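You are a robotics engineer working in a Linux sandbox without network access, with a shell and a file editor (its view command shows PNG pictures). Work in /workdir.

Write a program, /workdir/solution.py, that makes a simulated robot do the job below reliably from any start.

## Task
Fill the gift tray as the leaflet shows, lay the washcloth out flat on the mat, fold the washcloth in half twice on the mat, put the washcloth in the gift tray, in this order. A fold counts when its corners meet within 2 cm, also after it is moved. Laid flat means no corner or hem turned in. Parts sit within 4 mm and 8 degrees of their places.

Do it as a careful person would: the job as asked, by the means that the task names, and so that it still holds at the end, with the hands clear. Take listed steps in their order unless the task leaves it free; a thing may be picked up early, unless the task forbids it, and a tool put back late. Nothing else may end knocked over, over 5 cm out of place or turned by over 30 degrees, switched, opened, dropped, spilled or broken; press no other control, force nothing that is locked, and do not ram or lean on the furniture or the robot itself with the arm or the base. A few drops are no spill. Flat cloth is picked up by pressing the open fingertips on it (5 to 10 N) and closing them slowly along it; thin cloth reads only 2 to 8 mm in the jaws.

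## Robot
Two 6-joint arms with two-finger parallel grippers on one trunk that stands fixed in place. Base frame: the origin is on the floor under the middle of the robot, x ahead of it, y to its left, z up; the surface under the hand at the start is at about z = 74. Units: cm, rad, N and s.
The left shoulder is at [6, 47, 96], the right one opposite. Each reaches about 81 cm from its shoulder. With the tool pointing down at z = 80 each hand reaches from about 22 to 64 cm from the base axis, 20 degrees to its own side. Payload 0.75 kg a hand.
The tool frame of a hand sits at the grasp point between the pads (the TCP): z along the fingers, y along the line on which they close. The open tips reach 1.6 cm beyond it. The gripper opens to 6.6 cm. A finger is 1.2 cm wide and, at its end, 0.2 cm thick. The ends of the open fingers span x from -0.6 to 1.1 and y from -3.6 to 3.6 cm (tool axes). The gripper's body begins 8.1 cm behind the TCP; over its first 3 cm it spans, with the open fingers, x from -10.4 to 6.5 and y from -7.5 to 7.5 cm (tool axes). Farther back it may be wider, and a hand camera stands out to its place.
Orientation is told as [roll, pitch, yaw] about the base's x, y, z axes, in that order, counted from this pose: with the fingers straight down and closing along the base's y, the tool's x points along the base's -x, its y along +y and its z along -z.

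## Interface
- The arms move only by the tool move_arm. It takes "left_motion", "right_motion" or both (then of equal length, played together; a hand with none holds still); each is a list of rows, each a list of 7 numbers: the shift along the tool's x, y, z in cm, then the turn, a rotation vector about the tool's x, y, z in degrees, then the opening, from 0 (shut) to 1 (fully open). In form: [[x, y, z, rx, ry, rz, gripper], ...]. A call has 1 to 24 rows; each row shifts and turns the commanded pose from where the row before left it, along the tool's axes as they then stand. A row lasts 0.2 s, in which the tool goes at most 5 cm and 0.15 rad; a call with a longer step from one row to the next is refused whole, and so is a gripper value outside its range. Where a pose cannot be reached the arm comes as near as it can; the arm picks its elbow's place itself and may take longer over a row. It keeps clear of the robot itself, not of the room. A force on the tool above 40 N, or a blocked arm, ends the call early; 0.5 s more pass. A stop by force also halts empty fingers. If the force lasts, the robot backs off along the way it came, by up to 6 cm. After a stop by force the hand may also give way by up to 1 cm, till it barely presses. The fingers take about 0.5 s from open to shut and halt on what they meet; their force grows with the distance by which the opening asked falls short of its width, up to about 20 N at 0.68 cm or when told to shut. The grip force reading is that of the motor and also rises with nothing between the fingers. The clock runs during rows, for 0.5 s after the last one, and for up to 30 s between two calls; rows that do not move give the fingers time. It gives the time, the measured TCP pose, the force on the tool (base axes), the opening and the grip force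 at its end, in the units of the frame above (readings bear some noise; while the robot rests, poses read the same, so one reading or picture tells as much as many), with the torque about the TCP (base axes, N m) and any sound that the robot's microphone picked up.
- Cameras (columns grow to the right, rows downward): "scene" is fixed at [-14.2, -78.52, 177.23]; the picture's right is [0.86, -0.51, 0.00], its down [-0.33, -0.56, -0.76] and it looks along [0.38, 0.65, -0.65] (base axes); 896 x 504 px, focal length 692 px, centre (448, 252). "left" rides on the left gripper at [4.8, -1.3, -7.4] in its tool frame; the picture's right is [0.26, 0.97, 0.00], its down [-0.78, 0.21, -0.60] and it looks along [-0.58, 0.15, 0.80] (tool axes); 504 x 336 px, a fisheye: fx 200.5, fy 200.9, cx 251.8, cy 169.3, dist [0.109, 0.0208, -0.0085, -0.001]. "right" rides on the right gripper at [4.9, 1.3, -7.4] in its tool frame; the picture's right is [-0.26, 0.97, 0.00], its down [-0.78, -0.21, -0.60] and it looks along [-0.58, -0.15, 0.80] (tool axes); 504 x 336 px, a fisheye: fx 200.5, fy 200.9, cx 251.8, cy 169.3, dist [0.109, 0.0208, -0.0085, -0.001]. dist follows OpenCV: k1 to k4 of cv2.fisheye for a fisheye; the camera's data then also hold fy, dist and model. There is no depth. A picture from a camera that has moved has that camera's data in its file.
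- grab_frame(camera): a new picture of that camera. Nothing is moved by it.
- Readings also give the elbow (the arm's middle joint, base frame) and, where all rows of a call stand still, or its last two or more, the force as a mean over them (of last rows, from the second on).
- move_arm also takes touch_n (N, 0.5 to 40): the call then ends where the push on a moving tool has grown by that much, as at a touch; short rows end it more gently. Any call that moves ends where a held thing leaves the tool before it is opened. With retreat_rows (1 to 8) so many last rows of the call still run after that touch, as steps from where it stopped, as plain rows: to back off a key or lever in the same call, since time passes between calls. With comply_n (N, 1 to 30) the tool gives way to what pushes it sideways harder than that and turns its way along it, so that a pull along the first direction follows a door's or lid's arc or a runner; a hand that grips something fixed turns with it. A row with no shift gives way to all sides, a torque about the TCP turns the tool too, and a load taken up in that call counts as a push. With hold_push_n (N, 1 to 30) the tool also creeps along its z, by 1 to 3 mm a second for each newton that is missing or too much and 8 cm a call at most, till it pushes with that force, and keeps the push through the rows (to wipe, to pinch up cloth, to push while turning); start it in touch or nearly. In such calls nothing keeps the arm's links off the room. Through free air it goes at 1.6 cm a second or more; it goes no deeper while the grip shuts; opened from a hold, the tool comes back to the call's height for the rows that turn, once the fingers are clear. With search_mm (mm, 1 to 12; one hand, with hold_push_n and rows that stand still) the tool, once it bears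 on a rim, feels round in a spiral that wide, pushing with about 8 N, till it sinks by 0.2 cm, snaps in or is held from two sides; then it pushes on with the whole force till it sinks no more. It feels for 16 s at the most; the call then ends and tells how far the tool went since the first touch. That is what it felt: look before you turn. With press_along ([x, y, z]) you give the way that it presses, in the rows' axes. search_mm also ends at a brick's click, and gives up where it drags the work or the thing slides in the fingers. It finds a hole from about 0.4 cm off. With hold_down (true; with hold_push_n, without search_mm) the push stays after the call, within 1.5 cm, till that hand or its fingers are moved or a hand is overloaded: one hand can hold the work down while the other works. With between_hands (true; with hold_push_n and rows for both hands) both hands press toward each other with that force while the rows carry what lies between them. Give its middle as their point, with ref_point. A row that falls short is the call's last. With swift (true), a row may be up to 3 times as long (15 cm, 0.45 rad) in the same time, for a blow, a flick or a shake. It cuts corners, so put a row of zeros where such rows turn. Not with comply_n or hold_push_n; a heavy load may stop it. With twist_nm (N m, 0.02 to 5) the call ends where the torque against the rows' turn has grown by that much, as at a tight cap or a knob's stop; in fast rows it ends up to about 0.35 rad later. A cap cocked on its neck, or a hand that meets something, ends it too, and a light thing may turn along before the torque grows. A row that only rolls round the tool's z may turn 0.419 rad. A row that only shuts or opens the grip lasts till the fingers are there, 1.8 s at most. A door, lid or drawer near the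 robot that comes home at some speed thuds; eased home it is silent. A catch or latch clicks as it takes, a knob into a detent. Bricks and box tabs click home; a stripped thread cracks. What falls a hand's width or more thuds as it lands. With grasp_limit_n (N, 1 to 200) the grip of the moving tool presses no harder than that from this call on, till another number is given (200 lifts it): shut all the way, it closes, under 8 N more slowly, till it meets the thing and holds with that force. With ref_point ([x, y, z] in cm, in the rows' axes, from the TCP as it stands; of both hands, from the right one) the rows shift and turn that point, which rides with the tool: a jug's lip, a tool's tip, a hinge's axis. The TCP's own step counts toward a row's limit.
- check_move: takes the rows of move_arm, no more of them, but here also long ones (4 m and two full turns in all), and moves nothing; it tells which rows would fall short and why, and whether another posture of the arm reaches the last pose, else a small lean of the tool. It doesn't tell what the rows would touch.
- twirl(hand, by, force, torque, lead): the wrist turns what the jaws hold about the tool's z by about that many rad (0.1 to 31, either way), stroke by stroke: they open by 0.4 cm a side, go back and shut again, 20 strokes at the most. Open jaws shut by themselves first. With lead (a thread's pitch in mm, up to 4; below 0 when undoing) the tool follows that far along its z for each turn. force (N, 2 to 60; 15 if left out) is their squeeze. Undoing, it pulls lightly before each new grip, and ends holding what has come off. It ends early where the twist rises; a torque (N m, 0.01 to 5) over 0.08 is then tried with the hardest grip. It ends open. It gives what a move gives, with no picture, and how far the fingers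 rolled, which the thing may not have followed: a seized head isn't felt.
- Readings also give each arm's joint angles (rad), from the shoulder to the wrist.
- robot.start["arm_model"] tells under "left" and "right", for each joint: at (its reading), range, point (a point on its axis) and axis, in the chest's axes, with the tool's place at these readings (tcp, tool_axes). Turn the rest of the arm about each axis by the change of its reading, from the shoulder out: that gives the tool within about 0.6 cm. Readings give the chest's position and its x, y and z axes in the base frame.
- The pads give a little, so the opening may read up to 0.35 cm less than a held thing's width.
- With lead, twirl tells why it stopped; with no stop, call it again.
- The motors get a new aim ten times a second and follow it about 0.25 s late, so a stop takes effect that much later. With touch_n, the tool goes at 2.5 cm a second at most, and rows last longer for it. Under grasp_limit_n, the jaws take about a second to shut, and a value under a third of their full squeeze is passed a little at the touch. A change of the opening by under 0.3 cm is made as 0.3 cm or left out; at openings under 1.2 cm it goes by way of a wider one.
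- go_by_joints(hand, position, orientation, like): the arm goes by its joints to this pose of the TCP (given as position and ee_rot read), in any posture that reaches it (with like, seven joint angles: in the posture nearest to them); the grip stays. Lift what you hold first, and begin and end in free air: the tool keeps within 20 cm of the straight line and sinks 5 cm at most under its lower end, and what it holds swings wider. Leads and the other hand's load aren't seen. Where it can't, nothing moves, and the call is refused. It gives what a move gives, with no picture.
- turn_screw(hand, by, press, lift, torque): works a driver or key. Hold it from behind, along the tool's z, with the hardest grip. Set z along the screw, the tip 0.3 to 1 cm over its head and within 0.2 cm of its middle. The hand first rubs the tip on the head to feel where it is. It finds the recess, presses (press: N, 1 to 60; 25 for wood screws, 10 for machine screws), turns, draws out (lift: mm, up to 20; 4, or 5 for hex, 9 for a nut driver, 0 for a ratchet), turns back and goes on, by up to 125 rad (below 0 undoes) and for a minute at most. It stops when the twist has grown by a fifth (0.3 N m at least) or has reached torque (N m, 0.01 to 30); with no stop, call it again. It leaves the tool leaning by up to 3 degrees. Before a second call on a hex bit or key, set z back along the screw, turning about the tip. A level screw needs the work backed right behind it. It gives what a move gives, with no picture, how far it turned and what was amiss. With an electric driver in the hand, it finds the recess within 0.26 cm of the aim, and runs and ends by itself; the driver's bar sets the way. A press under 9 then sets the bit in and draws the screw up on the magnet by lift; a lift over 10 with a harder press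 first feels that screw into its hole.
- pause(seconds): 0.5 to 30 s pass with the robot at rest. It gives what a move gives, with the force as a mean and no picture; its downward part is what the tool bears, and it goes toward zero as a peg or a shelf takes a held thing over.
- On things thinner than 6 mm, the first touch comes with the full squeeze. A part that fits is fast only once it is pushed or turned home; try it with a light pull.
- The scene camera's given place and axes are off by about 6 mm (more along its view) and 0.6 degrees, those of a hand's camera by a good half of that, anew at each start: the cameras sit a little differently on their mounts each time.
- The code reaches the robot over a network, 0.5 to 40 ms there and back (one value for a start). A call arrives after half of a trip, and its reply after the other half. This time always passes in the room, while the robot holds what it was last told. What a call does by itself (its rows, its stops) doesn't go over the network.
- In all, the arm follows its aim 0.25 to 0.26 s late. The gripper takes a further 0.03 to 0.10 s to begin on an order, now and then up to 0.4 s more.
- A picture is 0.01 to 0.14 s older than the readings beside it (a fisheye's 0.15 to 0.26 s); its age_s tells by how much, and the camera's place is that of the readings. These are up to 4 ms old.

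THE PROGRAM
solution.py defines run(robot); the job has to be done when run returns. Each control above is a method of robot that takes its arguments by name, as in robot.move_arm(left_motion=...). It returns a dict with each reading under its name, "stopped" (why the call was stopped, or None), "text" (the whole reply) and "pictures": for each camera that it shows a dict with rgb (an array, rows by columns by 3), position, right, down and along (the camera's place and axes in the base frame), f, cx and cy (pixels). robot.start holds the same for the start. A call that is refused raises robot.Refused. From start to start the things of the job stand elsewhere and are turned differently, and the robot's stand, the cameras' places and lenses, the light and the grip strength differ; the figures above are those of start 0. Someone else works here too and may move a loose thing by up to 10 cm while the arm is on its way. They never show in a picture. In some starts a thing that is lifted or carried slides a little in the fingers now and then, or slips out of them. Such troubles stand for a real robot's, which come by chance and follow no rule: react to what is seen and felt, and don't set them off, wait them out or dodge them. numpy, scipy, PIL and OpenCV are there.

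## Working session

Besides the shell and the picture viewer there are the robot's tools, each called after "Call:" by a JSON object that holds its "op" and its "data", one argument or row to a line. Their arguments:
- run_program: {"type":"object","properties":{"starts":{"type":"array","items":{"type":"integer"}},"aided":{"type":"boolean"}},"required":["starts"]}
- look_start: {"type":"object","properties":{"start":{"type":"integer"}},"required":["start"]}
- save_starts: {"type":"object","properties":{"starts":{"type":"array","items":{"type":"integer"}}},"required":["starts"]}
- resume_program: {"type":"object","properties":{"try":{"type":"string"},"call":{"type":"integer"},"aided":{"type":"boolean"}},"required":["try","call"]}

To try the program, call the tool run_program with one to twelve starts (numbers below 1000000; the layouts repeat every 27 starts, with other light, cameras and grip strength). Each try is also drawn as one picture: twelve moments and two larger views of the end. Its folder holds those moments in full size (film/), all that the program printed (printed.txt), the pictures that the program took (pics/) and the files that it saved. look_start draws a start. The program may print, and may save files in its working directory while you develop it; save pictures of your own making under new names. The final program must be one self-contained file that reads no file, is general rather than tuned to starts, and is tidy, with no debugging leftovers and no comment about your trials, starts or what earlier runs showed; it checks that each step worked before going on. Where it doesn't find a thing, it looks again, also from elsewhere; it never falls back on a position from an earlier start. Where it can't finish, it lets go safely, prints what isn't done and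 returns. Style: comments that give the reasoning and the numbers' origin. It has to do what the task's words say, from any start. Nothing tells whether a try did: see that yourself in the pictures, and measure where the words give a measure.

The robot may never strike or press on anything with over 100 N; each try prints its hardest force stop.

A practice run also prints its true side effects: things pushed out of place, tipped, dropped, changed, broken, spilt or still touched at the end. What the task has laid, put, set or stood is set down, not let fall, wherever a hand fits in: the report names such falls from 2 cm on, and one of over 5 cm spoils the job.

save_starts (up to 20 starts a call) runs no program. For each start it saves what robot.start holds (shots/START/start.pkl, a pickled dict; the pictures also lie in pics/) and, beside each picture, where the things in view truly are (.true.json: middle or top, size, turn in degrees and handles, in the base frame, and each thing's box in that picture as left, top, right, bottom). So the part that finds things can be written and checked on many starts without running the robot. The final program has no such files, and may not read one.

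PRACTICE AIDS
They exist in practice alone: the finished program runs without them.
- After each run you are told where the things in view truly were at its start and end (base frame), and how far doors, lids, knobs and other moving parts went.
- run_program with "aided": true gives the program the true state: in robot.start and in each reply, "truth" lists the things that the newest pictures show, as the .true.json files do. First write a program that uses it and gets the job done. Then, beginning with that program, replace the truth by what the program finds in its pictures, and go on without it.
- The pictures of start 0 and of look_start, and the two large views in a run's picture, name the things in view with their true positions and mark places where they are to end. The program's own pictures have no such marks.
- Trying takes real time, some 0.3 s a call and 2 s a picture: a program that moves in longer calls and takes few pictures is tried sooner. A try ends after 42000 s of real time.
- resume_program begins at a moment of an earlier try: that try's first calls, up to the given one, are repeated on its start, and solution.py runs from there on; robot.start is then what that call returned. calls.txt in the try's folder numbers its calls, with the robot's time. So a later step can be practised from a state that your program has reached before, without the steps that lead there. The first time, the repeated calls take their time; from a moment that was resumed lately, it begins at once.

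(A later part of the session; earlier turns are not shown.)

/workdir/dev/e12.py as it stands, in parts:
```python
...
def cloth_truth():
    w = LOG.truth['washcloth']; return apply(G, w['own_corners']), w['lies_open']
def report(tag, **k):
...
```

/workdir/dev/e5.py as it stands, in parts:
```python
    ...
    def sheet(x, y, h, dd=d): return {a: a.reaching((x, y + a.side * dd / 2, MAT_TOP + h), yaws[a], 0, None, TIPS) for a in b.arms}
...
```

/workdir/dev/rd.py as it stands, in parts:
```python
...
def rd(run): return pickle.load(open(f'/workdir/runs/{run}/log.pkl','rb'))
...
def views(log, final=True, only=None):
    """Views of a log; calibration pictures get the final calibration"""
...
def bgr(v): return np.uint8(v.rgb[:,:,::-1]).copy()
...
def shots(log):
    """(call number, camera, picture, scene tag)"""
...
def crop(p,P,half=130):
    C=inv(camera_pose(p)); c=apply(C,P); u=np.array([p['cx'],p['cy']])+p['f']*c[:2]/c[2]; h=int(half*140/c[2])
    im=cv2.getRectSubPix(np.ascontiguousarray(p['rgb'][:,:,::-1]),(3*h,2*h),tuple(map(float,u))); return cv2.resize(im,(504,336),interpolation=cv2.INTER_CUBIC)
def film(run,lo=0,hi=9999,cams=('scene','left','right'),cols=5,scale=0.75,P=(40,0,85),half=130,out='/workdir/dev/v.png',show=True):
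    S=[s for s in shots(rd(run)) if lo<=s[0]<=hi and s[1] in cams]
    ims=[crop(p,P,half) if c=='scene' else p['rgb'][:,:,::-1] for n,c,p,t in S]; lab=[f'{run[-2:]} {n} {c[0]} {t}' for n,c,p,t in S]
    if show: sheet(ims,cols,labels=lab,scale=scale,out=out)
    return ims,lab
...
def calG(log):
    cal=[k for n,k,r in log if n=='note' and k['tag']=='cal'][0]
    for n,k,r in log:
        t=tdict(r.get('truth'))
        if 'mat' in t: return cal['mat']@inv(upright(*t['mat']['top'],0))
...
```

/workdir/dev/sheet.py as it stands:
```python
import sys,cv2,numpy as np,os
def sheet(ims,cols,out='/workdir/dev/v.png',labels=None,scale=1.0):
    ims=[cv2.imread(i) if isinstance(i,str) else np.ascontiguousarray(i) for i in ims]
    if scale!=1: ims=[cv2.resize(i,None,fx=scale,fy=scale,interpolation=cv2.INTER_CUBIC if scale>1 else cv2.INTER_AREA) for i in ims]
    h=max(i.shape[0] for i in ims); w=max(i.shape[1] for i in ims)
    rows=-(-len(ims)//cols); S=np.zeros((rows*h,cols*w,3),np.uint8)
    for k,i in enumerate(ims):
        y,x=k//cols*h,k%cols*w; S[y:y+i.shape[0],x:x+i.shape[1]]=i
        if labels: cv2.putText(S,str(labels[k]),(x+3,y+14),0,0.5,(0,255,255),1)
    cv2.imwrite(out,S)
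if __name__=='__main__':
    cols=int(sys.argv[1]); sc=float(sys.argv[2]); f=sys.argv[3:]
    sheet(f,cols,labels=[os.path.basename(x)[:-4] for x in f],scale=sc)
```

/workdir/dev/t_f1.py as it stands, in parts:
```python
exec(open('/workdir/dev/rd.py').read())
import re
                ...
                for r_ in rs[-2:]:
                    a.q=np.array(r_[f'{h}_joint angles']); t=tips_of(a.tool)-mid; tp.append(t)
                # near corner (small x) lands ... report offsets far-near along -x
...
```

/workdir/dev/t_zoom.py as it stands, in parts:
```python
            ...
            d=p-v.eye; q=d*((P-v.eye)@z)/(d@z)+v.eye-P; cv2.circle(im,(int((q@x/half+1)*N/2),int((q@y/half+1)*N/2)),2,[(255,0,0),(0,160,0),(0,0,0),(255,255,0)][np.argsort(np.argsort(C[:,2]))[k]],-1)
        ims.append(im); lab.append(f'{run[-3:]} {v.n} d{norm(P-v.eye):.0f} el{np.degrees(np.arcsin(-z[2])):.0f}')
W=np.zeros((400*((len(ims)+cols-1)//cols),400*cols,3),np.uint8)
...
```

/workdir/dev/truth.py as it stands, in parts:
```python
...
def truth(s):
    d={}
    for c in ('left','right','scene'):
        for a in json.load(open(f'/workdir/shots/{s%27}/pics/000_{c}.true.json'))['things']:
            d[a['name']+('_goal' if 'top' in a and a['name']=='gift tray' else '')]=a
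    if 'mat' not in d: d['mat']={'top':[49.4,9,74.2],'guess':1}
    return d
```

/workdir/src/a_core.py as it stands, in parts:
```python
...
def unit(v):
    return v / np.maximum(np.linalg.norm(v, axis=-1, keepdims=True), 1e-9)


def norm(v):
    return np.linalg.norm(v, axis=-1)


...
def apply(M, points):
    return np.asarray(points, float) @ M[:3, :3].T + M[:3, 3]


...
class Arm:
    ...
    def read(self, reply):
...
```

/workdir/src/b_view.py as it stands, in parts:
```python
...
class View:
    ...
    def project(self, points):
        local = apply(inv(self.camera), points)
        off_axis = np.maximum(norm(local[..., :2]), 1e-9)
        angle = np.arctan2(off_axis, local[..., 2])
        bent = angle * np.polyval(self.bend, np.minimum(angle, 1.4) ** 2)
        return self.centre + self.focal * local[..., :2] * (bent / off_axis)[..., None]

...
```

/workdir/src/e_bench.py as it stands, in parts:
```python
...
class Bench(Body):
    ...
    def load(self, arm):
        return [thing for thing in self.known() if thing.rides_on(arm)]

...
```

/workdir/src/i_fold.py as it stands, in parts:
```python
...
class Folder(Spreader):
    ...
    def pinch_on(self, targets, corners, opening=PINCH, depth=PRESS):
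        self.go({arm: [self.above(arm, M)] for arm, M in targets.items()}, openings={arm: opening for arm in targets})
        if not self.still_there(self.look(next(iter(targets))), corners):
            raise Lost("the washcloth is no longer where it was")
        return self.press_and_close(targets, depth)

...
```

```bash
cd /workdir; sed -i "s/a.q=np.array(r_\[f'{h}_joint angles'\]);/a.read(r_);/" dev/t_f1.py; python3 dev/t_f1.py 023 022 020 | cut -c5-
```

```text
start190 115 | l len 29.1 pinch -0.67 -0.47 in 2.1 w 0.40 F 12 far-near out   1.7 y -0.6 dz -0.4 | r len 29.4 pinch -0.67 -0.55 in 1.7 w 0.40 F 17 far-near out   1.3 y  0.0 dz -0.4 
start190 270 | l len 28.8 pinch -0.36 -0.33 in 2.1 w 0.37 F 12 far-near out   1.1 y -0.4 dz -0.7 | r len 29.3 pinch -0.71 -0.37 in 1.8 w 0.37 F 13 far-near out   1.7 y -0.1 dz -0.4 
start191  94 | l len 29.4 pinch -0.59 -0.60 in 1.8 w 0.62 F 12 far-near out   0.8 y  0.2 dz -1.3 | r len 29.0 pinch -0.39 -0.25 in 1.5 w 0.51 F 15 far-near out   0.6 y  0.5 dz -0.4 
start191 341 | l len 29.2 pinch -0.62 -0.39 in 1.9 w 0.70 F 13 far-near out   1.1 y  0.4 dz -0.3 | r len 29.2 pinch -0.57 -0.49 in 2.1 w 0.39 F 11 far-near out   1.7 y  0.7 dz -1.0 
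start192 418 | l len 29.4 pinch -0.46 -0.26 in 1.7 w 0.76 F 15 far-near out   0.7 y  0.3 dz -0.6 | r len 29.3 pinch -0.69 -0.66 in 1.9 w 0.40 F 15 far-near out   1.1 y  0.8 dz -0.9 
start193 128 | l len 28.9 pinch -0.40 -0.32 in 1.1 w 0.60 F 12 far-near out   0.8 y  0.1 dz -1.6 | r len 29.5 pinch -0.42 -0.27 in 2.3 w 0.42 F 10 far-near out   1.8 y  0.7 dz -0.3 
start194 447 | l len 29.3 pinch -0.34 -0.21 in 1.7 w 0.42 F 10 far-near out  -0.6 y  0.6 dz -0.1 | r len 29.5 pinch -0.82 -0.65 in 1.9 w 0.62 F 15 far-near out   0.8 y  0.8 dz -1.0 
start199 136 | l len 29.3 pinch -0.44 -0.28 in 1.7 w 0.40 F 15 far-near out   0.6 y  0.4 dz -0.7 | r len 29.2 pinch -0.98 -0.79 in 1.9 w 0.40 F 14 far-near out   2.0 y  0.4 dz -0.7 
start199 256 | l len 29.2 pinch -0.66 -0.62 in 2.4 w 0.44 F 11 far-near out   1.2 y  0.5 dz -1.3 | r len 29.1 pinch -0.55 -0.42 in 1.6 w 0.36 F 13 far-near out   1.9 y  0.4 dz -0.8 
start200 136 | l len 28.4 pinch -0.32 -0.25 in 1.5 w 0.62 F 16 far-near out   1.1 y -0.8 dz -0.7 | r len 29.4 pinch -0.58 -0.46 in 1.2 w 0.47 F 21 far-near out   0.1 y -0.3 dz -0.7 
start200 377 | l len 29.4 pinch -0.75 -0.63 in 1.4 w 0.40 F  9 far-near out   1.5 y  0.6 dz -0.6 | r len 29.2 pinch -0.74 -0.64 in 1.7 w 0.40 F 15 far-near out   1.9 y  0.7 dz -0.5 
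start202 201 | l len 29.3 pinch -0.62 -0.47 in 1.7 w 0.64 F 12 far-near out   1.1 y  0.4 dz -0.5 | r len 29.1 pinch -0.68 -0.42 in 1.4 w 0.39 F 15 far-near out   1.1 y  0.9 dz -1.0 
start202 353 | l len 29.4 pinch -0.38 -0.29 in 1.9 w 0.70 F 13 far-near out   0.8 y  0.3 dz -0.6 | r len 29.3 pinch -0.71 -0.60 in 1.6 w 0.62 F 14 far-near out   1.0 y  0.8 dz -0.1 
start208 151 | l len 29.2 pinch -0.47 -0.43 in 1.8 w 0.39 F  8 far-near out   1.2 y -0.1 dz -0.6 | r len 29.5 pinch -0.70 -0.44 in 1.5 w 0.63 F 20 far-near out   0.7 y  0.7 dz -0.6 
start208 285 | l len 29.1 pinch -0.48 -0.56 in 2.2 w 0.45 F  7 far-near out   0.3 y  0.5 dz -0.6 | r len 29.7 pinch -0.67 -0.40 in 1.5 w 0.42 F 20 far-near out   0.8 y  1.1 dz -0.8 
start217 144 | l len 29.1 pinch  0.48  0.64 in 1.2 w 0.38 F 12 far-near out  -0.8 y -0.2 dz  1.7 | r len 29.3 pinch  0.35  0.67 in 1.9 w 0.41 F 12 far-near out  -1.1 y  0.4 dz  1.0 
start217 306 | l len 29.2 pinch  0.05  0.21 in 1.4 w 0.35 F 11 far-near out  -1.5 y -0.1 dz  1.1 | r len 28.9 pinch  0.51  1.03 in 1.3 w 0.41 F 17 far-near out  -0.3 y  0.7 dz  1.7 
start218  88 | l len 29.3 pinch  0.21  0.46 in 2.0 w 0.38 F 10 far-near out  -0.9 y  0.0 dz  0.6 | r len 29.4 pinch  0.34  0.51 in 1.2 w 0.41 F 14 far-near out  -0.8 y  0.9 dz  1.3 
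start218 254 | l len 29.2 pinch -0.70 -0.60 in 1.7 w 0.41 F 14 far-near out  -2.0 y -0.5 dz  0.2 | r len 28.8 pinch  0.60  0.96 in 1.7 w 0.35 F 13 far-near out  -1.5 y  0.0 dz  1.1 
start226 113 | l len 29.3 pinch  0.11  0.21 in 1.6 w 0.35 F 13 far-near out  -0.7 y -0.2 dz  0.9 | r len 29.1 pinch  0.69  0.92 in 2.1 w 0.42 F 11 far-near out  -0.8 y -0.1 dz  1.1 
start226 225 | l len 29.4 pinch  0.37  0.40 in 1.8 w 0.48 F  9 far-near out  -1.3 y -0.1 dz -0.6 | r len 29.5 pinch  0.28  0.49 in 1.3 w 0.48 F 12 far-near out  -1.3 y -0.2 dz -0.5 
start227 120 | l len 29.5 pinch -0.11  0.20 in 1.6 w 0.40 F  9 far-near out  -0.9 y -0.0 dz -0.6 | r len 29.3 pinch  0.15  0.44 in 1.4 w 0.37 F 16 far-near out  -1.3 y  0.2 dz -1.1 
start227 244 | l len 28.4 pinch  0.17  0.35 in 1.4 w 0.40 F 11 far-near out  -2.2 y -1.1 dz  1.5 | r len 29.4 pinch  0.22  0.46 in 1.5 w 0.40 F 17 far-near out  -1.7 y -0.6 dz -0.2 
start231 132 | l len 29.2 pinch  0.19  0.27 in 1.3 w 0.34 F 13 far-near out  -1.2 y -0.3 dz  1.4 | r len 29.2 pinch  0.31  0.53 in 1.9 w 0.39 F 12 far-near out  -1.1 y  0.1 dz  0.6 
start232 118 | l len 29.1 pinch -0.50 -0.41 in 1.7 w 0.42 F 10 far-near out  -2.5 y -1.0 dz  0.2 | r len 28.9 pinch  0.98  1.11 in 1.6 w 0.43 F 11 far-near out   0.1 y -0.8 dz  1.7 
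start232 207 | l len 29.0 pinch  0.82  0.94 in 1.4 w 0.42 F  8 far-near out  -0.2 y -0.5 dz  1.8 | r len 28.8 pinch  0.42  0.68 in 1.1 w 0.45 F 14 far-near out  -0.5 y  0.6 dz  1.6 
start233 161 | l len 29.4 pinch  0.15  0.25 in 1.6 w 0.38 F 14 far-near out  -0.7 y  0.0 dz  1.0 | r len 29.5 pinch -0.03  0.25 in 1.7 w 0.42 F 12 far-near out  -1.4 y  0.0 dz  0.8 
start233 257 | l len 28.6 pinch  0.73  0.79 in 1.5 w 0.46 F 10 far-near out  -0.6 y  0.1 dz -0.3 | r len 28.8 pinch  0.16  0.49 in 1.5 w 0.38 F 14 far-near out  -0.8 y  0.0 dz -0.3 
start234 128 | l len 28.8 pinch  0.26  0.48 in 1.5 w 0.38 F 15 far-near out  -0.4 y -0.1 dz -1.0 | r len 29.4 pinch  0.37  0.69 in 1.7 w 0.40 F 11 far-near out  -1.0 y  0.3 dz -0.8 
start234 280 | l len 28.8 pinch  0.42  0.74 in 1.4 w 0.36 F 12 far-near out  -1.8 y -0.5 dz  1.4 | r len 29.2 pinch  0.10  0.69 in 1.7 w 0.40 F 16 far-near out  -2.5 y  0.2 dz  0.2 
start242 173 | l len 28.5 pinch  0.40  0.51 in 1.4 w 0.33 F 10 far-near out  -1.2 y  0.2 dz -0.4 | r len 29.3 pinch  0.10  0.45 in 1.7 w 0.41 F 14 far-near out  -1.5 y  0.0 dz  0.0 
start244 115 | l len 28.8 pinch -0.88 -0.86 in 1.4 w 0.61 F 15 far-near out   1.6 y -0.6 dz -1.5 | r len 29.0 pinch  0.61  0.91 in 2.0 w 0.38 F 12 far-near out  -1.7 y -0.7 dz -0.2 
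start244 267 | l len 28.6 pinch -0.54 -0.38 in 1.6 w 0.42 F 12 far-near out   1.9 y -0.9 dz -0.5 | r len 28.7 pinch  0.39  0.62 in 1.2 w 0.38 F 12 far-near out  -0.9 y -1.5 dz -1.4 
start245 127 | l len 28.7 pinch -0.52 -0.40 in 2.1 w 0.38 F 12 far-near out   2.1 y -0.9 dz -0.3 | r len 29.4 pinch  0.10  0.40 in 1.6 w 0.40 F 14 far-near out  -1.3 y -1.0 dz -0.4 
start245 279 | l len 28.8 pinch -0.37 -0.17 in 2.0 w 0.40 F 14 far-near out   1.3 y -0.8 dz -1.0 | r len 29.6 pinch  0.27  0.44 in 1.5 w 0.44 F 15 far-near out  -1.2 y -0.5 dz -1.0 
start247 149 | l len 29.2 pinch  0.43  0.66 in 1.4 w 0.34 F  8 far-near out  -1.1 y  0.6 dz  0.0 | r len 28.9 pinch -0.39 -0.22 in 1.6 w 0.40 F 11 far-near out   1.3 y  1.2 dz -1.7 
start247 323 | l len 28.8 pinch  0.23  0.53 in 1.1 w 0.38 F 12 far-near out  -1.5 y  1.3 dz -0.2 | r len 29.1 pinch -0.58 -0.39 in 1.9 w 0.47 F 10 far-near out   1.7 y  1.4 dz  0.0 
start253 113 | l len 29.2 pinch -0.73 -0.64 in 1.6 w 0.40 F 10 far-near out   1.4 y -0.8 dz -1.9 | r len 29.2 pinch  0.54  0.82 in 2.1 w 0.36 F 10 far-near out  -1.8 y -0.9 dz -0.1 
start253 241 | l len 29.5 pinch -0.43 -0.33 in 1.9 w 0.38 F  9 far-near out   1.0 y -0.6 dz -0.5 | r len 29.4 pinch  0.46  0.44 in 1.8 w 0.48 F 14 far-near out  -1.4 y -0.8 dz  0.0 
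start254 139 | l len 28.8 pinch -0.39 -0.39 in 1.4 w 0.36 F 10 far-near out  -1.5 y -2.1 dz -0.9 | r len 28.9 pinch  0.23  0.63 in 1.4 w 0.40 F 19 far-near out  -1.1 y -0.7 dz -1.1 
start254 250 | l len 29.2 pinch -0.38 -0.25 in 1.6 w 0.40 F  6 far-near out   1.0 y -0.7 dz -0.5 | r len 29.4 pinch  0.42  0.48 in 1.5 w 0.64 F 17 far-near out  -1.3 y -0.8 dz -1.4 
start256 154 | l len 29.1 pinch  0.21  0.35 in 1.6 w 0.40 F 12 far-near out  -1.1 y  0.4 dz -0.1 | r len 29.3 pinch -0.48 -0.57 in 1.7 w 0.44 F 14 far-near out   1.2 y  0.5 dz -0.4 
start256 285 | l len 29.2 pinch  0.20  0.37 in 1.6 w 0.40 F 12 far-near out  -1.1 y  1.0 dz  0.0 | r len 29.4 pinch -0.43 -0.30 in 1.6 w 0.40 F 13 far-near out   1.2 y  1.0 dz -0.7 
start258 127 | l len 28.7 pinch -0.28 -0.14 in 1.4 w 0.38 F 14 far-near out  -0.1 y -0.8 dz -0.3 | r len 29.4 pinch  0.45  0.77 in 2.0 w 0.38 F 14 far-near out  -1.2 y -0.6 dz -0.7 
start258 270 | l len 29.3 pinch -0.75 -0.72 in 1.7 w 0.42 F 12 far-near out   0.4 y  0.1 dz -1.2 | r len 28.7 pinch  0.56  0.72 in 1.2 w 0.42 F 13 far-near out  -0.8 y -0.0 dz -0.4 
start262 157 | l len 29.0 pinch -0.50 -0.55 in 2.4 w 0.39 F  4 far-near out   1.8 y -0.5 dz -0.9 | r len 29.3 pinch -0.05  0.40 in 1.3 w 0.39 F 22 far-near out  -0.9 y -0.6 dz -0.3 
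start262 309 | l len 28.9 pinch -0.47 -0.64 in 1.7 w 0.39 F  6 far-near out   2.3 y -2.0 dz -1.1 | r len 29.3 pinch  0.77  0.82 in 1.7 w 0.62 F 19 far-near out  -1.7 y -2.3 dz  0.1 
start269 135 | l len 29.7 pinch -0.41 -0.22 in 1.9 w 0.39 F 10 far-near out  -0.2 y -0.4 dz -0.7 | r len 29.4 pinch  0.32  0.55 in 1.7 w 0.42 F 11 far-near out  -1.0 y  0.2 dz -0.9 
start269 235 | l len 29.4 pinch -0.54 -0.40 in 1.8 w 0.37 F 11 far-near out  -0.1 y -0.6 dz -0.8 | r len 29.2 pinch  0.52  0.52 in 1.5 w 0.39 F 11 far-near out  -2.1 y -0.2 dz -0.8 
```

```bash
cd /workdir; cat > dev/t_mc.py <<'EOF'
import numpy as np
from scipy.spatial.distance import pdist
rng=np.random.default_rng(0)
def sim(s0,m0,sw,st,sc,sg=0.3,n=4000,tu=0,tw=0):
    G=[];H=[];M=[];P=[]
    for _ in range(n):
        aw=m0+1.5*s0+rng.normal()*sw; bw=m0-1.5*s0+rng.normal()*sw; s=(aw-bw)/3+rng.normal()*0.3*(sw/0.5)**.5
        OB=np.zeros(2); IB=np.array([s,bw]); d=np.array([1.75-s+rng.normal()*sg,aw-0.5+rng.normal()*sg])
        mid=IB/2+np.array([tu+rng.normal()*st,tw+rng.normal()*0.35]); C=np.array([OB,IB,mid-d/2,mid+d/2])
        G.append(pdist(C).max()); D=C+rng.normal(size=(4,2))*sc; H.append(pdist(D).max()); M.append(np.linalg.norm(D-D.mean(0),axis=1).max())
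    G,H,M=map(np.array,(G,H,M))
    return f'mat {np.median(G):.2f} P {np.mean(G<2):.2f} | tray {np.median(H):.2f} both {np.mean((G<2)&(H<2)):.2f} given mat<1.7 ({np.mean(G<1.7):.2f}) {np.mean(H[G<1.7]<2):.2f} | mean-metric {np.mean(M<2):.3f}'
for s0,m0 in((0,0.25),(0.3,0.2),(0.5,0.1),(0.7,0.1)): print(s0,m0,sim(s0,m0,0.5,0.5,0.28))
print('adjusted'); 
for sw,st in((0.25,0.5),(0.5,0.2),(0.25,0.2)): print(sw,st,sim(0.5,0.1,sw,st,0.28))
print(sim(0.5,0.1,0.25,0.2,0.15))
EOF
python3 dev/t_mc.py
```

```text
0 0.25 mat 1.91 P 0.58 | tray 2.02 both 0.42 given mat<1.7 (0.33) 0.84 | mean-metric 0.982
0.3 0.2 mat 1.68 P 0.79 | tray 1.83 both 0.58 given mat<1.7 (0.53) 0.84 | mean-metric 0.997
0.5 0.1 mat 1.64 P 0.83 | tray 1.80 both 0.62 given mat<1.7 (0.56) 0.84 | mean-metric 0.998
0.7 0.1 mat 1.70 P 0.80 | tray 1.89 both 0.56 given mat<1.7 (0.50) 0.82 | mean-metric 0.998
adjusted
0.25 0.5 mat 1.52 P 0.92 | tray 1.70 both 0.73 given mat<1.7 (0.71) 0.87 | mean-metric 0.999
0.5 0.2 mat 1.56 P 0.89 | tray 1.73 both 0.70 given mat<1.7 (0.66) 0.85 | mean-metric 1.000
0.25 0.2 mat 1.41 P 0.96 | tray 1.62 both 0.81 given mat<1.7 (0.81) 0.88 | mean-metric 1.000
mat 1.42 P 0.96 | tray 1.48 both 0.91 given mat<1.7 (0.80) 0.99 | mean-metric 1.000
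```

```bash
cd /workdir; cat > dev/t_zoom2.py <<'EOF'
exec(open('/workdir/dev/rd.py').read())
# usage: t_zoom2.py half cols stage run...   zoom on the corners nearest the hand camera in the view before a stage note
half=float(sys.argv[1]); cols=int(sys.argv[2]); stage=sys.argv[3]; ims=[]; lab=[]; N=300
for run in sys.argv[4:]:
    log=rd(run); N_=[k['n'] for n,k,r in log if n=='note' and k['tag']=='view']; S=[k for n,k,r in log if n=='note' and k['tag']=='state' and k['name']==stage]
    V,G=views(log,only=[max(m for m in N_ if m<=k['n']) for k in S]),calG(log)
    for v,k in zip(V,S):
        C=apply(G,v.truth['washcloth']['own_corners']); ref=np.array(k.get('goal',k.get('start',C.mean(0)))); P=C[norm((C-ref)[:,:2])<6].mean(0)
        z=unit(P-v.eye); x=unit(np.cross(z,[1,0,0.])); y=np.cross(z,x)
        g=np.linspace(-half,half,N); X,Y=np.meshgrid(g,g); uv=v.project(P+X[...,None]*x+Y[...,None]*y).astype(np.float32)
        im=cv2.remap(bgr(v),uv[...,0],uv[...,1],cv2.INTER_CUBIC)
        for j,p in enumerate(C):
            d=p-v.eye; q=d*((P-v.eye)@z)/(d@z)+v.eye-P; cv2.circle(im,(int((q@x/half+1)*N/2),int((q@y/half+1)*N/2)),2,(255,0,0) if p[2]<P[2] else (255,255,0),-1)
        ims.append(im); lab.append(f'{run[-3:]} {v.n} d{norm(P-v.eye):.0f} el{np.degrees(np.arcsin(-z[2])):.0f}')
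W=np.zeros((N*((len(ims)+cols-1)//cols),N*cols,3),np.uint8)
for k,(im,l) in enumerate(zip(ims,lab)):
    cv2.putText(im,l,(4,16),0,0.55,(0,255,255),1); W[k//cols*N:k//cols*N+N,k%cols*N:k%cols*N+N]=im
cv2.imwrite('/workdir/dev/v.png',W)
EOF
python3 dev/t_zoom2.py 5 6 before $(cd runs; ls -d 023*)
```

```text
(no output)
```

View /workdir/dev/v.png

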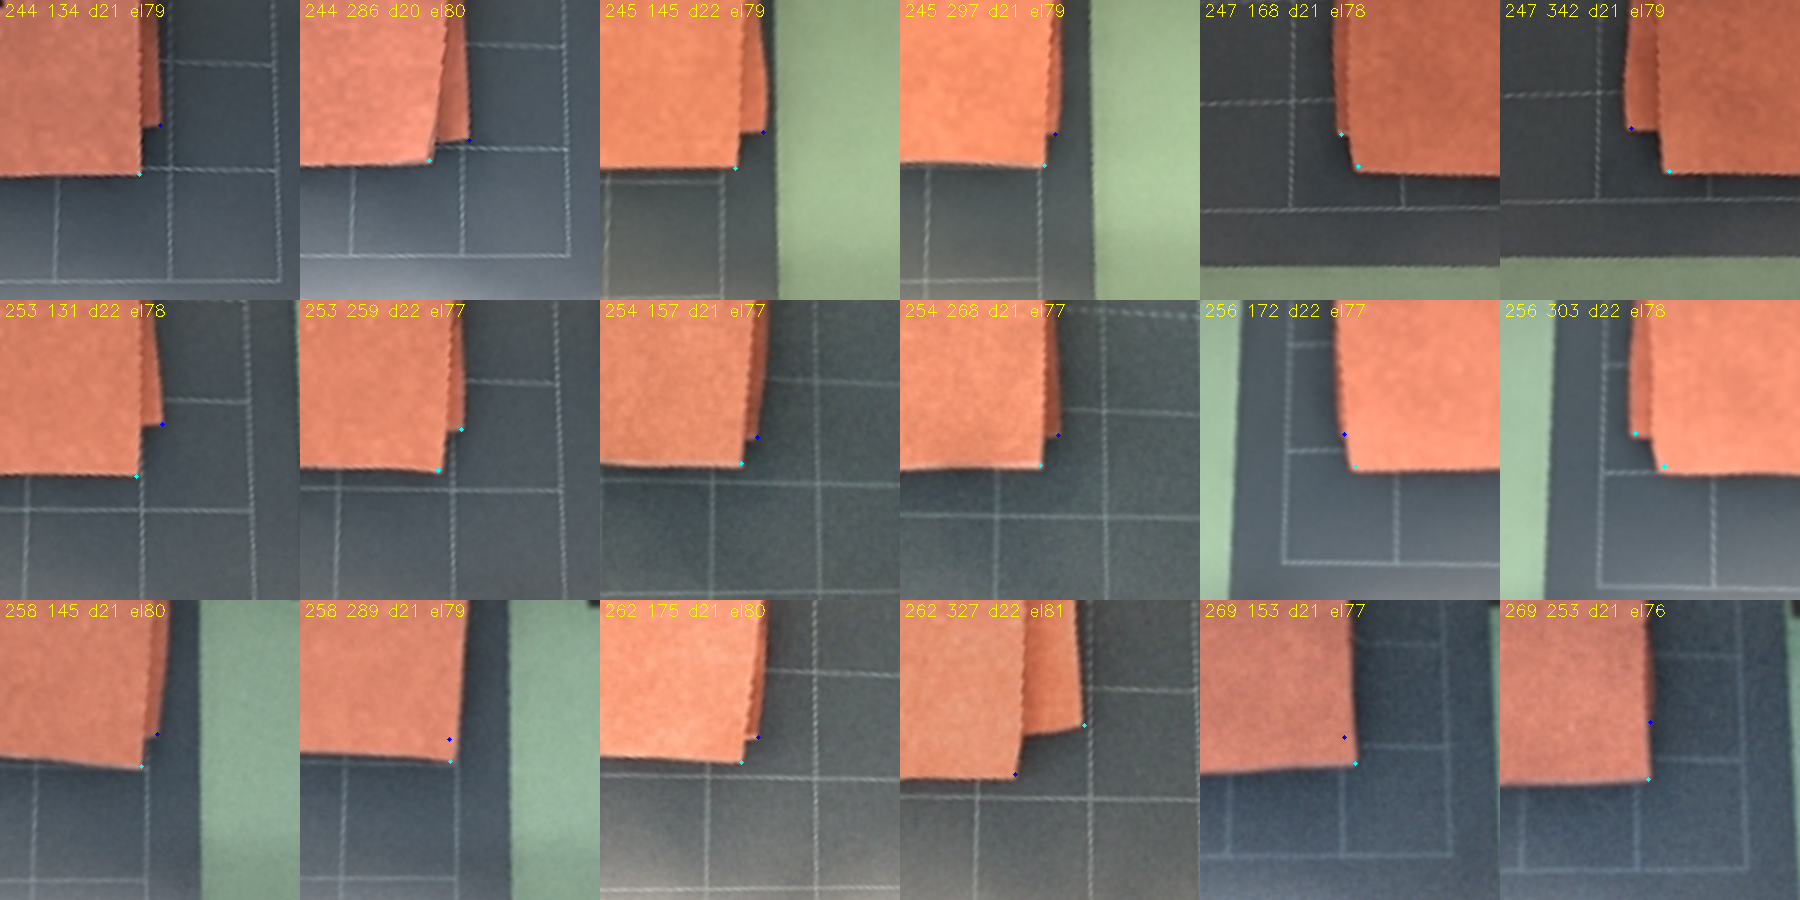

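```bash
cd /workdir; sed -i 's/(255,0,0) if p\[2\]<P\[2\] else (255,255,0),-1)/[(255,0,0),(0,160,0),(0,0,0),(255,255,0)][np.argsort(np.argsort(C[:,2]))[j]],-1)/' dev/t_zoom2.py; python3 dev/t_zoom2.py 5 6 cbefore 023_start244 023_start245 023_start253 023_start254 023_start269 023_start258
```

```text
(no output)
```

View /workdir/dev/v.png

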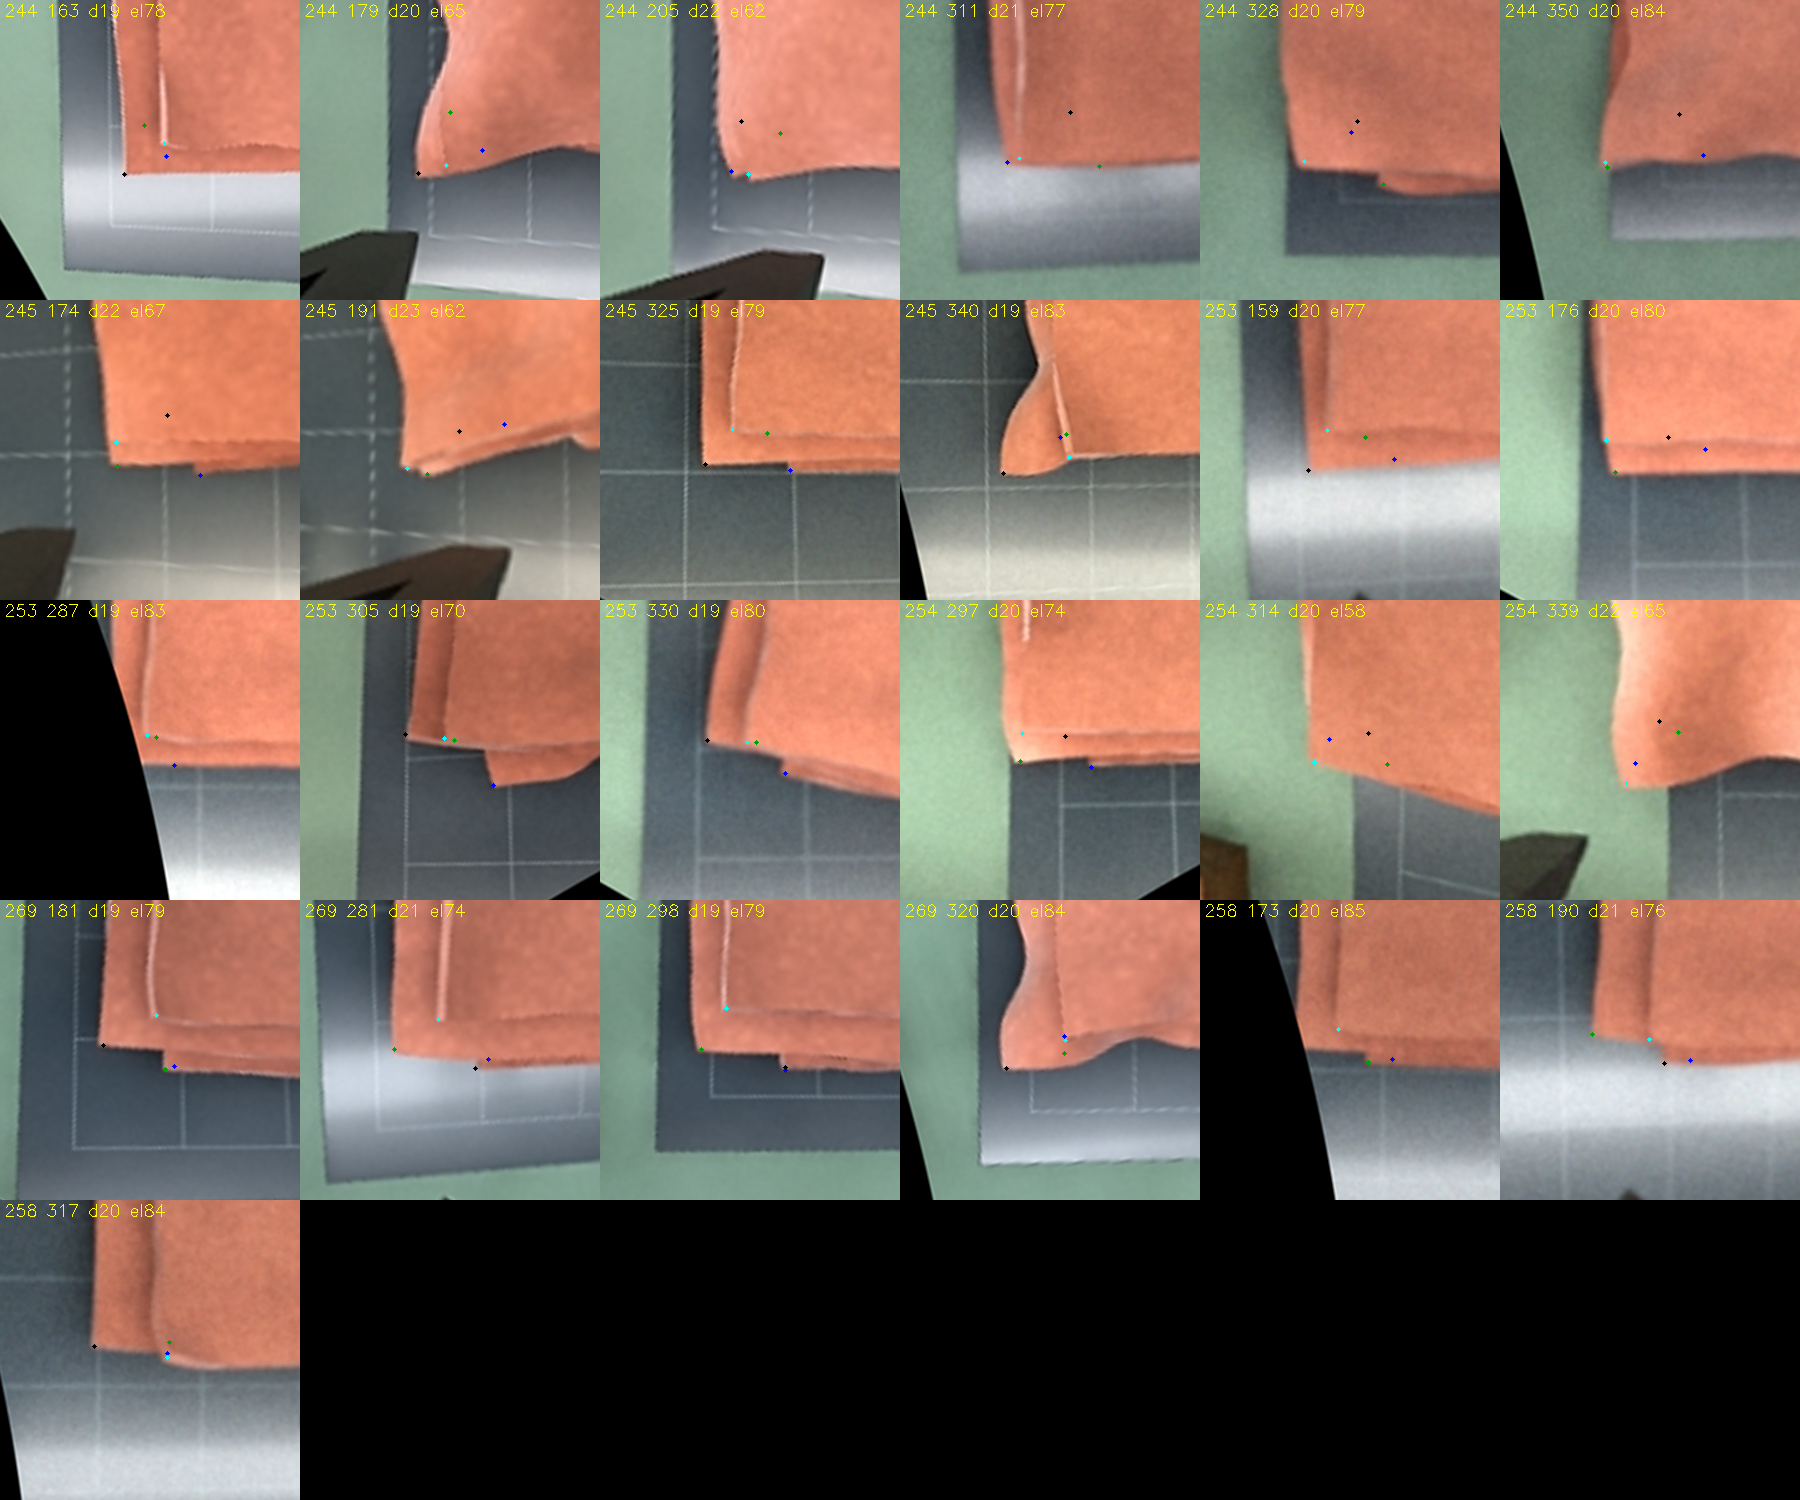

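```bash
cd /workdir; python3 dev/t_e12.py -c $(cd runs; ls -d 023*) | grep -E "kind=1|STOP" | grep -E "cbefore|cpressed|cshut|STOP" | cut -c1-150; python3 dev/t_film.py 2>&1 | head -3; cat dev/t_film.py; python3 - <<'EOF'
import pickle
log=pickle.load(open('/workdir/runs/023_start258/log.pkl','rb'))
for n,k,r in log:
    if r.get('stopped'): print(k, r['text'])
EOF
```

```text
179 t238 cbefore  gap  2.2 (1.7 0.8 1.9) (0.3 0.5 2.7) (1.0 -1.3 0.9) (0.0 0.0 0.4) [-2.6 -1.3 11.4] w=5.6 kind=1
182 t243 cpressed gap  2.1 (2.2 0.2 2.0) (0.8 -0.4 3.0) (1.9 -1.7 1.1) (0.4 -0.2 0.6) [-2.1 -1.5 0.4] w=5.6 kind=1 F=[-2, -3, 11]
183 t245 cpressed gap  2.1 (2.2 0.7 2.1) (0.8 -0.0 3.6) (1.9 -1.1 1.2) (0.4 0.3 0.6) [-2.1 -1.9 0.6] w=3.62 kind=1 F=[2, 3, 5]
184 t246 cpressed gap  2.5 (1.8 1.0 2.5) (0.7 -0.7 4.8) (1.9 -0.8 1.7) (-0.0 -0.7 1.5) [-2.0 -2.1 0.7] w=1.89 kind=1 F=[3, 4, 6]
185 t247 cshut    gap  2.5 (1.9 0.6 2.8) (0.6 -0.6 5.0) (2.0 -1.2 2.1) (-0.1 -0.9 1.8) [-2.0 -2.0 0.8] w=1.02 kind=1 F=[3, 0, 4]
350 t488 cbefore  gap  3.4 (3.3 0.3 0.7) (3.4 0.1 1.7) (0.9 -1.4 0.8) (0.0 0.0 0.3) [-0.5 -1.9 12.1] w=5.6 kind=1
353 t492 cpressed gap  3.5 (3.4 0.1 0.9) (3.3 -0.1 1.6) (1.0 -1.5 0.8) (-0.1 0.2 0.6) [-0.7 -1.8 0.6] w=5.63 kind=1 F=[-3, 4, 13]
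354 t494 cpressed gap  3.8 (3.4 0.1 1.7) (3.6 -0.4 2.5) (1.0 -1.5 1.3) (-0.1 -1.2 0.4) [-0.8 -2.7 0.6] w=3.58 kind=1 F=[3, -1, 8]
355 t494 cpressed gap  4.0 (3.5 0.1 3.0) (3.7 -0.4 3.6) (0.9 -1.0 1.7) (-0.1 -1.4 0.5) [-0.8 -2.3 0.5] w=2.02 kind=1 F=[1, 0, 8]
356 t496 cshut    gap  4.0 (3.2 0.2 3.3) (3.8 -1.0 4.0) (0.9 -1.2 2.0) (-0.1 -1.9 0.7) [-0.8 -2.5 0.6] w=1.22 kind=1 F=[3, 1, 12]
174 t247 cbefore  gap  3.0 (3.0 -0.4 0.3) (2.5 -1.1 1.4) (1.1 -2.0 0.4) (0.0 0.0 0.3) [-1.1 -2.1 11.8] w=5.58 kind=1
177 t252 cpressed gap  2.9 (3.2 -0.7 0.3) (2.8 -1.6 1.5) (1.3 -2.2 0.4) (0.3 -0.2 0.3) [-0.7 -2.2 0.6] w=5.6 kind=1 F=[-4, -9, 10]
178 t252 cpressed gap  3.0 (3.3 -0.4 1.9) (2.5 -1.6 3.4) (1.4 -2.1 1.3) (0.4 -1.0 0.3) [-0.6 -2.7 0.6] w=3.72 kind=1 F=[2, 3, 7]
179 t253 cpressed gap  3.5 (3.5 -1.1 3.1) (2.5 -2.2 4.0) (1.3 -2.1 1.6) (0.2 -2.1 0.3) [-0.7 -2.8 0.6] w=1.8 kind=1 F=[1, 5, 6]
180 t255 cshut    gap  3.6 (3.4 -0.7 3.0) (2.4 -1.9 4.1) (1.3 -2.1 1.7) (0.2 -2.3 0.5) [-0.7 -2.7 0.7] w=1.12 kind=1 F=[1, 1, 9]
340 t494 cbefore  gap  2.6 (2.1 1.2 1.4) (0.2 0.6 3.7) (-0.1 -0.1 1.1) (0.0 0.0 0.3) [-1.8 -0.9 11.9] w=5.6 kind=1
343 t498 cpressed gap  2.8 (2.1 0.7 2.3) (-0.3 -0.8 4.3) (-0.0 -0.3 1.1) (0.1 -0.1 0.3) [-2.2 -1.1 0.6] w=5.6 kind=1 F=[-1, 3, 10]
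344 t498 cpressed gap  3.0 (2.0 1.3 2.1) (-0.5 -0.4 4.4) (-0.1 0.2 1.1) (0.1 0.3 0.3) [-2.2 -1.5 0.6] w=3.76 kind=1 F=[0, 0, 12]
    345 STOP stopped in row 2 (left hand): the held thing left the tool; the c
    201 STOP stopped in row 4 (right hand): the held thing left the tool; the 
370 t515 cbefore  gap  2.7 (1.1 1.2 1.4) (-0.6 -0.9 3.2) (-1.5 1.6 0.8) (0.0 0.0 0.6) [-3.1 -0.3 11.8] w=5.56 kind=1
373 t519 cpressed gap  3.5 (1.0 1.1 1.9) (-1.2 -1.6 3.5) (-1.5 1.6 0.9) (0.0 0.0 0.9) [-2.9 -0.7 0.6] w=5.6 kind=1 F=[-3, -5, 12]
374 t520 cpressed gap  3.3 (0.5 1.7 2.6) (-1.5 -0.9 3.5) (-2.2 1.2 1.6) (-0.5 0.7 1.4) [-3.1 -1.0 0.6] w=3.73 kind=1 F=[-3, -3, 19]
375 t520 cpressed gap  2.8 (0.2 1.5 3.5) (-1.1 -1.0 3.4) (-2.3 0.7 2.1) (-0.8 0.7 1.9) [-3.2 -1.2 0.5] w=2.03 kind=1 F=[1, 1, 10]
376 t522 cshut    gap  2.4 (0.1 0.5 4.5) (-1.1 -0.7 3.6) (-2.3 0.1 2.6) (-0.8 0.1 2.7) [-3.3 -1.5 0.9] w=0.92 kind=1 F=[3, 0, 12]
339 t498 cbefore  gap  2.2 (1.7 1.0 0.1) (1.1 1.7 1.9) (0.6 -0.4 0.5) (0.0 0.0 0.3) [-2.7 -0.3 11.5] w=5.6 kind=1
342 t502 cpressed gap  3.6 (2.8 0.8 1.7) (2.0 0.6 3.8) (0.5 -0.1 0.6) (-0.8 0.5 0.3) [-1.8 -1.2 0.8] w=5.6 kind=1 F=[-2, -4, 8]
343 t504 cpressed gap  3.8 (3.2 0.7 2.2) (2.1 0.6 3.8) (1.0 0.0 1.1) (-0.6 0.1 0.2) [-1.7 -1.6 0.9] w=3.76 kind=1 F=[0, 1, 6]
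344 t504 cpressed gap  4.2 (3.1 1.0 2.8) (1.9 0.6 4.4) (1.1 -0.5 1.1) (-0.6 -1.0 0.2) [-1.6 -1.8 1.0] w=2.12 kind=1 F=[3, 3, 6]
345 t506 cshut    gap  4.3 (3.4 0.1 3.1) (1.9 0.5 4.5) (1.2 -1.2 1.6) (-0.6 -1.5 0.6) [-1.6 -1.9 1.3] w=1.2 kind=1 F=[2, 0, 8]
317 t454 cbefore  gap  2.6 (2.6 -0.2 1.7) (0.4 0.0 3.4) (0.0 -0.4 0.9) (0.0 0.0 0.3) [-1.2 -2.3 11.7] w=5.59 kind=1
320 t458 cpressed gap  2.5 (2.4 -0.4 2.5) (0.3 -0.5 3.6) (0.0 -0.4 1.1) (0.0 0.0 0.3) [-1.4 -2.2 0.5] w=5.62 kind=1 F=[-3, 3, 12]
321 t459 cpressed gap  2.9 (2.2 0.2 2.6) (-0.2 -0.7 4.6) (-0.3 -0.3 1.2) (-0.6 -0.6 0.4) [-1.6 -2.4 0.5] w=3.57 kind=1 F=[-2, 2, 17]
    322 STOP stopped in row 2 (left hand): the held thing left the tool; the c
    209 STOP stopped in row 2 (right hand): the held thing left the tool; the 
320 t464 cbefore  gap  2.4 (2.1 1.1 1.2) (0.4 0.2 3.5) (0.1 0.6 0.9) (0.0 0.0 0.4) [-1.9 -1.0 11.9] w=5.59 kind=1
323 t468 cpressed gap  2.8 (1.9 0.7 1.8) (-0.1 -1.3 4.0) (-0.2 0.5 1.8) (-0.0 -0.3 0.3) [-2.2 -1.2 0.7] w=5.59 kind=1 F=[-3, 3, 12]
324 t468 cpressed gap  2.8 (1.9 1.0 2.2) (-0.0 -1.1 4.1) (-0.4 0.6 1.5) (0.0 0.1 0.3) [-2.3 -1.7 0.7] w=3.76 kind=1 F=[1, 0, 12]
325 t469 cpressed gap  3.0 (1.6 1.2 3.1) (-0.0 -1.3 4.5) (-0.6 0.2 1.3) (0.3 -0.5 0.2) [-2.3 -1.9 0.8] w=2.14 kind=1 F=[2, -1, 11]
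326 t471 cshut    gap  2.7 (1.5 1.0 3.6) (-0.1 -1.2 4.6) (-0.5 -0.3 1.6) (0.2 -0.7 0.3) [-2.3 -2.0 1.0] w=1.24 kind=1 F=[2, 4, 16]
Traceback (most recent call last):
  File "/workdir/dev/t_film.py", line 2, in <module>
    log=rd(sys.argv[1]); lo,hi=(int(a) for a in sys.argv[2:4]) if len(sys.argv)>2 else (0,9999); S=[s for s in shots(log) if lo<=s[0]<=hi]
exec(open('/workdir/dev/rd.py').read())
log=rd(sys.argv[1]); lo,hi=(int(a) for a in sys.argv[2:4]) if len(sys.argv)>2 else (0,9999); S=[s for s in shots(log) if lo<=s[0]<=hi]
ims=[];lab=[]
st=[k for n,k,r in log if n=='note' and k['tag']=='state']
for s in S[:16]:
    k=[k for k in st if k['n']<=s[0]]
    ims.append(crop(s[2],k[-1]['C'].mean(0)-(0,0,4),half=55) if s[1]=='scene' else s[2]['rgb'][:,:,::-1]); lab.append(f'{s[0]} {k[-1]["name"] if k else ""}')
sheet(ims,4,labels=lab,scale=0.8)
{'left_motion': [[-0.12555402677047311, 0.038256724073754356, -0.18299160147691396, -4.962525868218809, 0.030564055910526303, -0.29741516846668226, 0.30303030303030304], [-0.1256951553597485, 0.05329450178358286, -0.17909143135546657, -4.646086495859404, -1.0414296464134256, -0.118148984002326, 0.30303030303030304]]} time: 460.6
left_position: [33.41, 7.93, 76.39]
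left_ee_rot: [0.482, 0.0, -1.585]
left_contact_force: [-0.3, 1.1, 4.0]
left_ft_torque: [0.01, -0.09, 0.03]
left_gripper_width: 2.13
left_gripper_force: 1.9
left_joint angles: [1.134, 0.648, 0.0, 1.758, -0.752, 0.658, 0.138]
left_elbow: [15.72, 26.3, 116.29]
right_position: [29.65, -37.39, 102.31]
right_ee_rot: [-0.054, -0.209, 0.869]
right_contact_force: [-0.3, 0.8, -0.2]
right_ft_torque: [-0.02, 0.0, -0.02]
right_gripper_width: 6.61
right_gripper_force: 0.1
right_joint angles: [0.342, -0.475, 0.0, 2.164, 0.059, 1.244, -0.536]
right_elbow: [-1.91, -49.8, 125.39]
left joints allow a turn about the tool's z of: [3.142, -2.793]
chest position: [0.01, -0.0, 96.0]
chest axes: [[1.0, 0.0, 0.0001], [0.0, 1.0, 0.0], [-0.0001, 0.0, 1.0]]
stopped in row 2 (left hand): the held thing left the tool; the commanded pose is now the measured one
```

```bash
cd /workdir; cat > dev/t_hang.py <<'EOF'
exec(open('/workdir/dev/rd.py').read())
ims=[];lab=[]
for f in sorted(glob.glob('/workdir/runs/023*')):
    run=f.split('/')[-1]; log=rd(run); S=shots(log); st=[k for n,k,r in log if n=='note' and k['tag']=='state']
    for k in st:
        if k['name'] in('chang','cdone') and k['kind']==1:
            s=[s for s in S if s[0]>k['n'] and s[1]=='scene'][0]
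            ims.append(crop(s[2],np.array(k['centre']),half=50)); lab.append(f'{run[-3:]} {s[0]} {k["name"]}')
        if k['name'] in('cbefore','claid','cdone') and k['kind']==1: print(run,k['name'],(np.array(k['centre'])-k['tip']).round(1),np.array(k['centre']).round(1),(np.array(k['B'])[:,:2]-k['tip'][:2]).round(1).tolist())
sheet(ims,4,labels=lab,scale=0.8)
EOF
python3 dev/t_hang.py
```

```text
023_start244 cbefore [ 5.4 -3.  -9.7] [37.   2.7 75.9] [[-1.4, -9.3], [13.0, -9.7], [11.6, 3.7], [-2.2, 4.3]]
023_start244 claid [ 4.4 -2.1  0.1] [36.3  3.9 76. ] [[-2.5, -6.5], [12.0, -8.7], [10.3, 4.9], [-2.7, 3.9]]
023_start244 cdone [  8.1  -3.1 -10.8] [37.6  3.4 75.8] [[0.8, -7.5], [15.5, -10.1], [14.6, 3.9], [-0.3, 3.1]]
023_start244 cbefore [  5.2  -4.  -10.4] [35.4  4.8 75.9] [[-2.4, -8.9], [12.1, -11.9], [11.5, 3.4], [-2.3, 3.8]]
023_start244 claid [ 4.  -3.1  0.2] [34.1  5.8 76. ] [[-2.9, -8.5], [12.0, -9.7], [10.1, 5.1], [-2.7, 4.2]]
023_start244 cdone [  5.8  -3.1 -10.9] [34.1  5.7 75.9] [[-0.9, -8.7], [14.0, -9.7], [12.3, 5.1], [-2.1, 3.5]]
023_start245 cbefore [  5.7  -3.8 -10.5] [37.   2.5 75.5] [[-1.2, -11.6], [13.5, -10.4], [12.6, 4.5], [-1.8, 4.1]]
023_start245 claid [ 5.  -2.4 -0.1] [36.6  3.8 75.8] [[-0.2, -10.9], [13.9, -6.8], [10.0, 6.0], [-2.2, 4.0]]
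023_start245 cdone [  7.   -2.3 -10.3] [36.8  3.8 75.7] [[1.8, -10.8], [15.9, -6.9], [12.5, 6.2], [-1.5, 3.7]]
023_start245 cbefore [  5.5  -4.3 -10.3] [38.1  3.7 75.8] [[-1.2, -10.9], [13.3, -11.1], [11.5, 3.2], [-2.2, 3.9]]
023_start247 cbefore [  5.7   4.  -10.4] [40.6 -0.3 75.6] [[12.6, -2.8], [13.1, 10.3], [-1.3, 11.6], [-1.5, -4.2]]
023_start247 claid [ 4.2  2.5 -0.1] [39.6 -2.  76. ] [[10.0, -4.9], [12.5, 7.7], [-1.8, 9.2], [-1.8, -3.6]]
023_start247 cdone [  6.1   2.4 -10.8] [39.6 -2.1 75.9] [[12.2, -5.0], [14.5, 7.8], [0.1, 9.3], [-2.4, -3.5]]
023_start254 cbefore [ 5.1 -3.4 -9.8] [37.1  1.5 75.9] [[12.0, -10.7], [11.5, 3.4], [-1.9, 3.8], [-2.3, -7.9]]
023_start254 claid [ 3.2 -2.7  0.2] [36.   2.9 76.1] [[10.9, -8.9], [8.8, 4.0], [-1.5, 5.1], [-3.2, -7.5]]
023_start254 cdone [  5.1  -3.  -10.4] [36.   2.8 76.1] [[-1.6, -7.9], [13.0, -9.5], [11.3, 3.9], [-2.3, 4.2]]
023_start258 cbefore [  4.3  -5.1 -10.4] [37.8  3.2 75.5] [[11.6, -12.3], [11.7, 2.2], [-1.9, 3.9], [-2.9, -12.4]]
023_start269 cbefore [  5.5  -3.9 -10.2] [36.7  4.3 75.9] [[-1.8, -9.2], [12.1, -11.1], [12.0, 3.1], [-2.1, 4.0]]
023_start269 claid [ 4.8 -2.3  0. ] [36.4  5.8 76. ] [[-0.4, -9.0], [12.1, -8.0], [9.7, 5.4], [-2.6, 3.8]]
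023_start269 cdone [  7.1  -2.2 -11. ] [36.8  5.8 75.8] [[1.6, -8.6], [15.2, -7.4], [12.6, 5.5], [-1.9, 3.9]]
```

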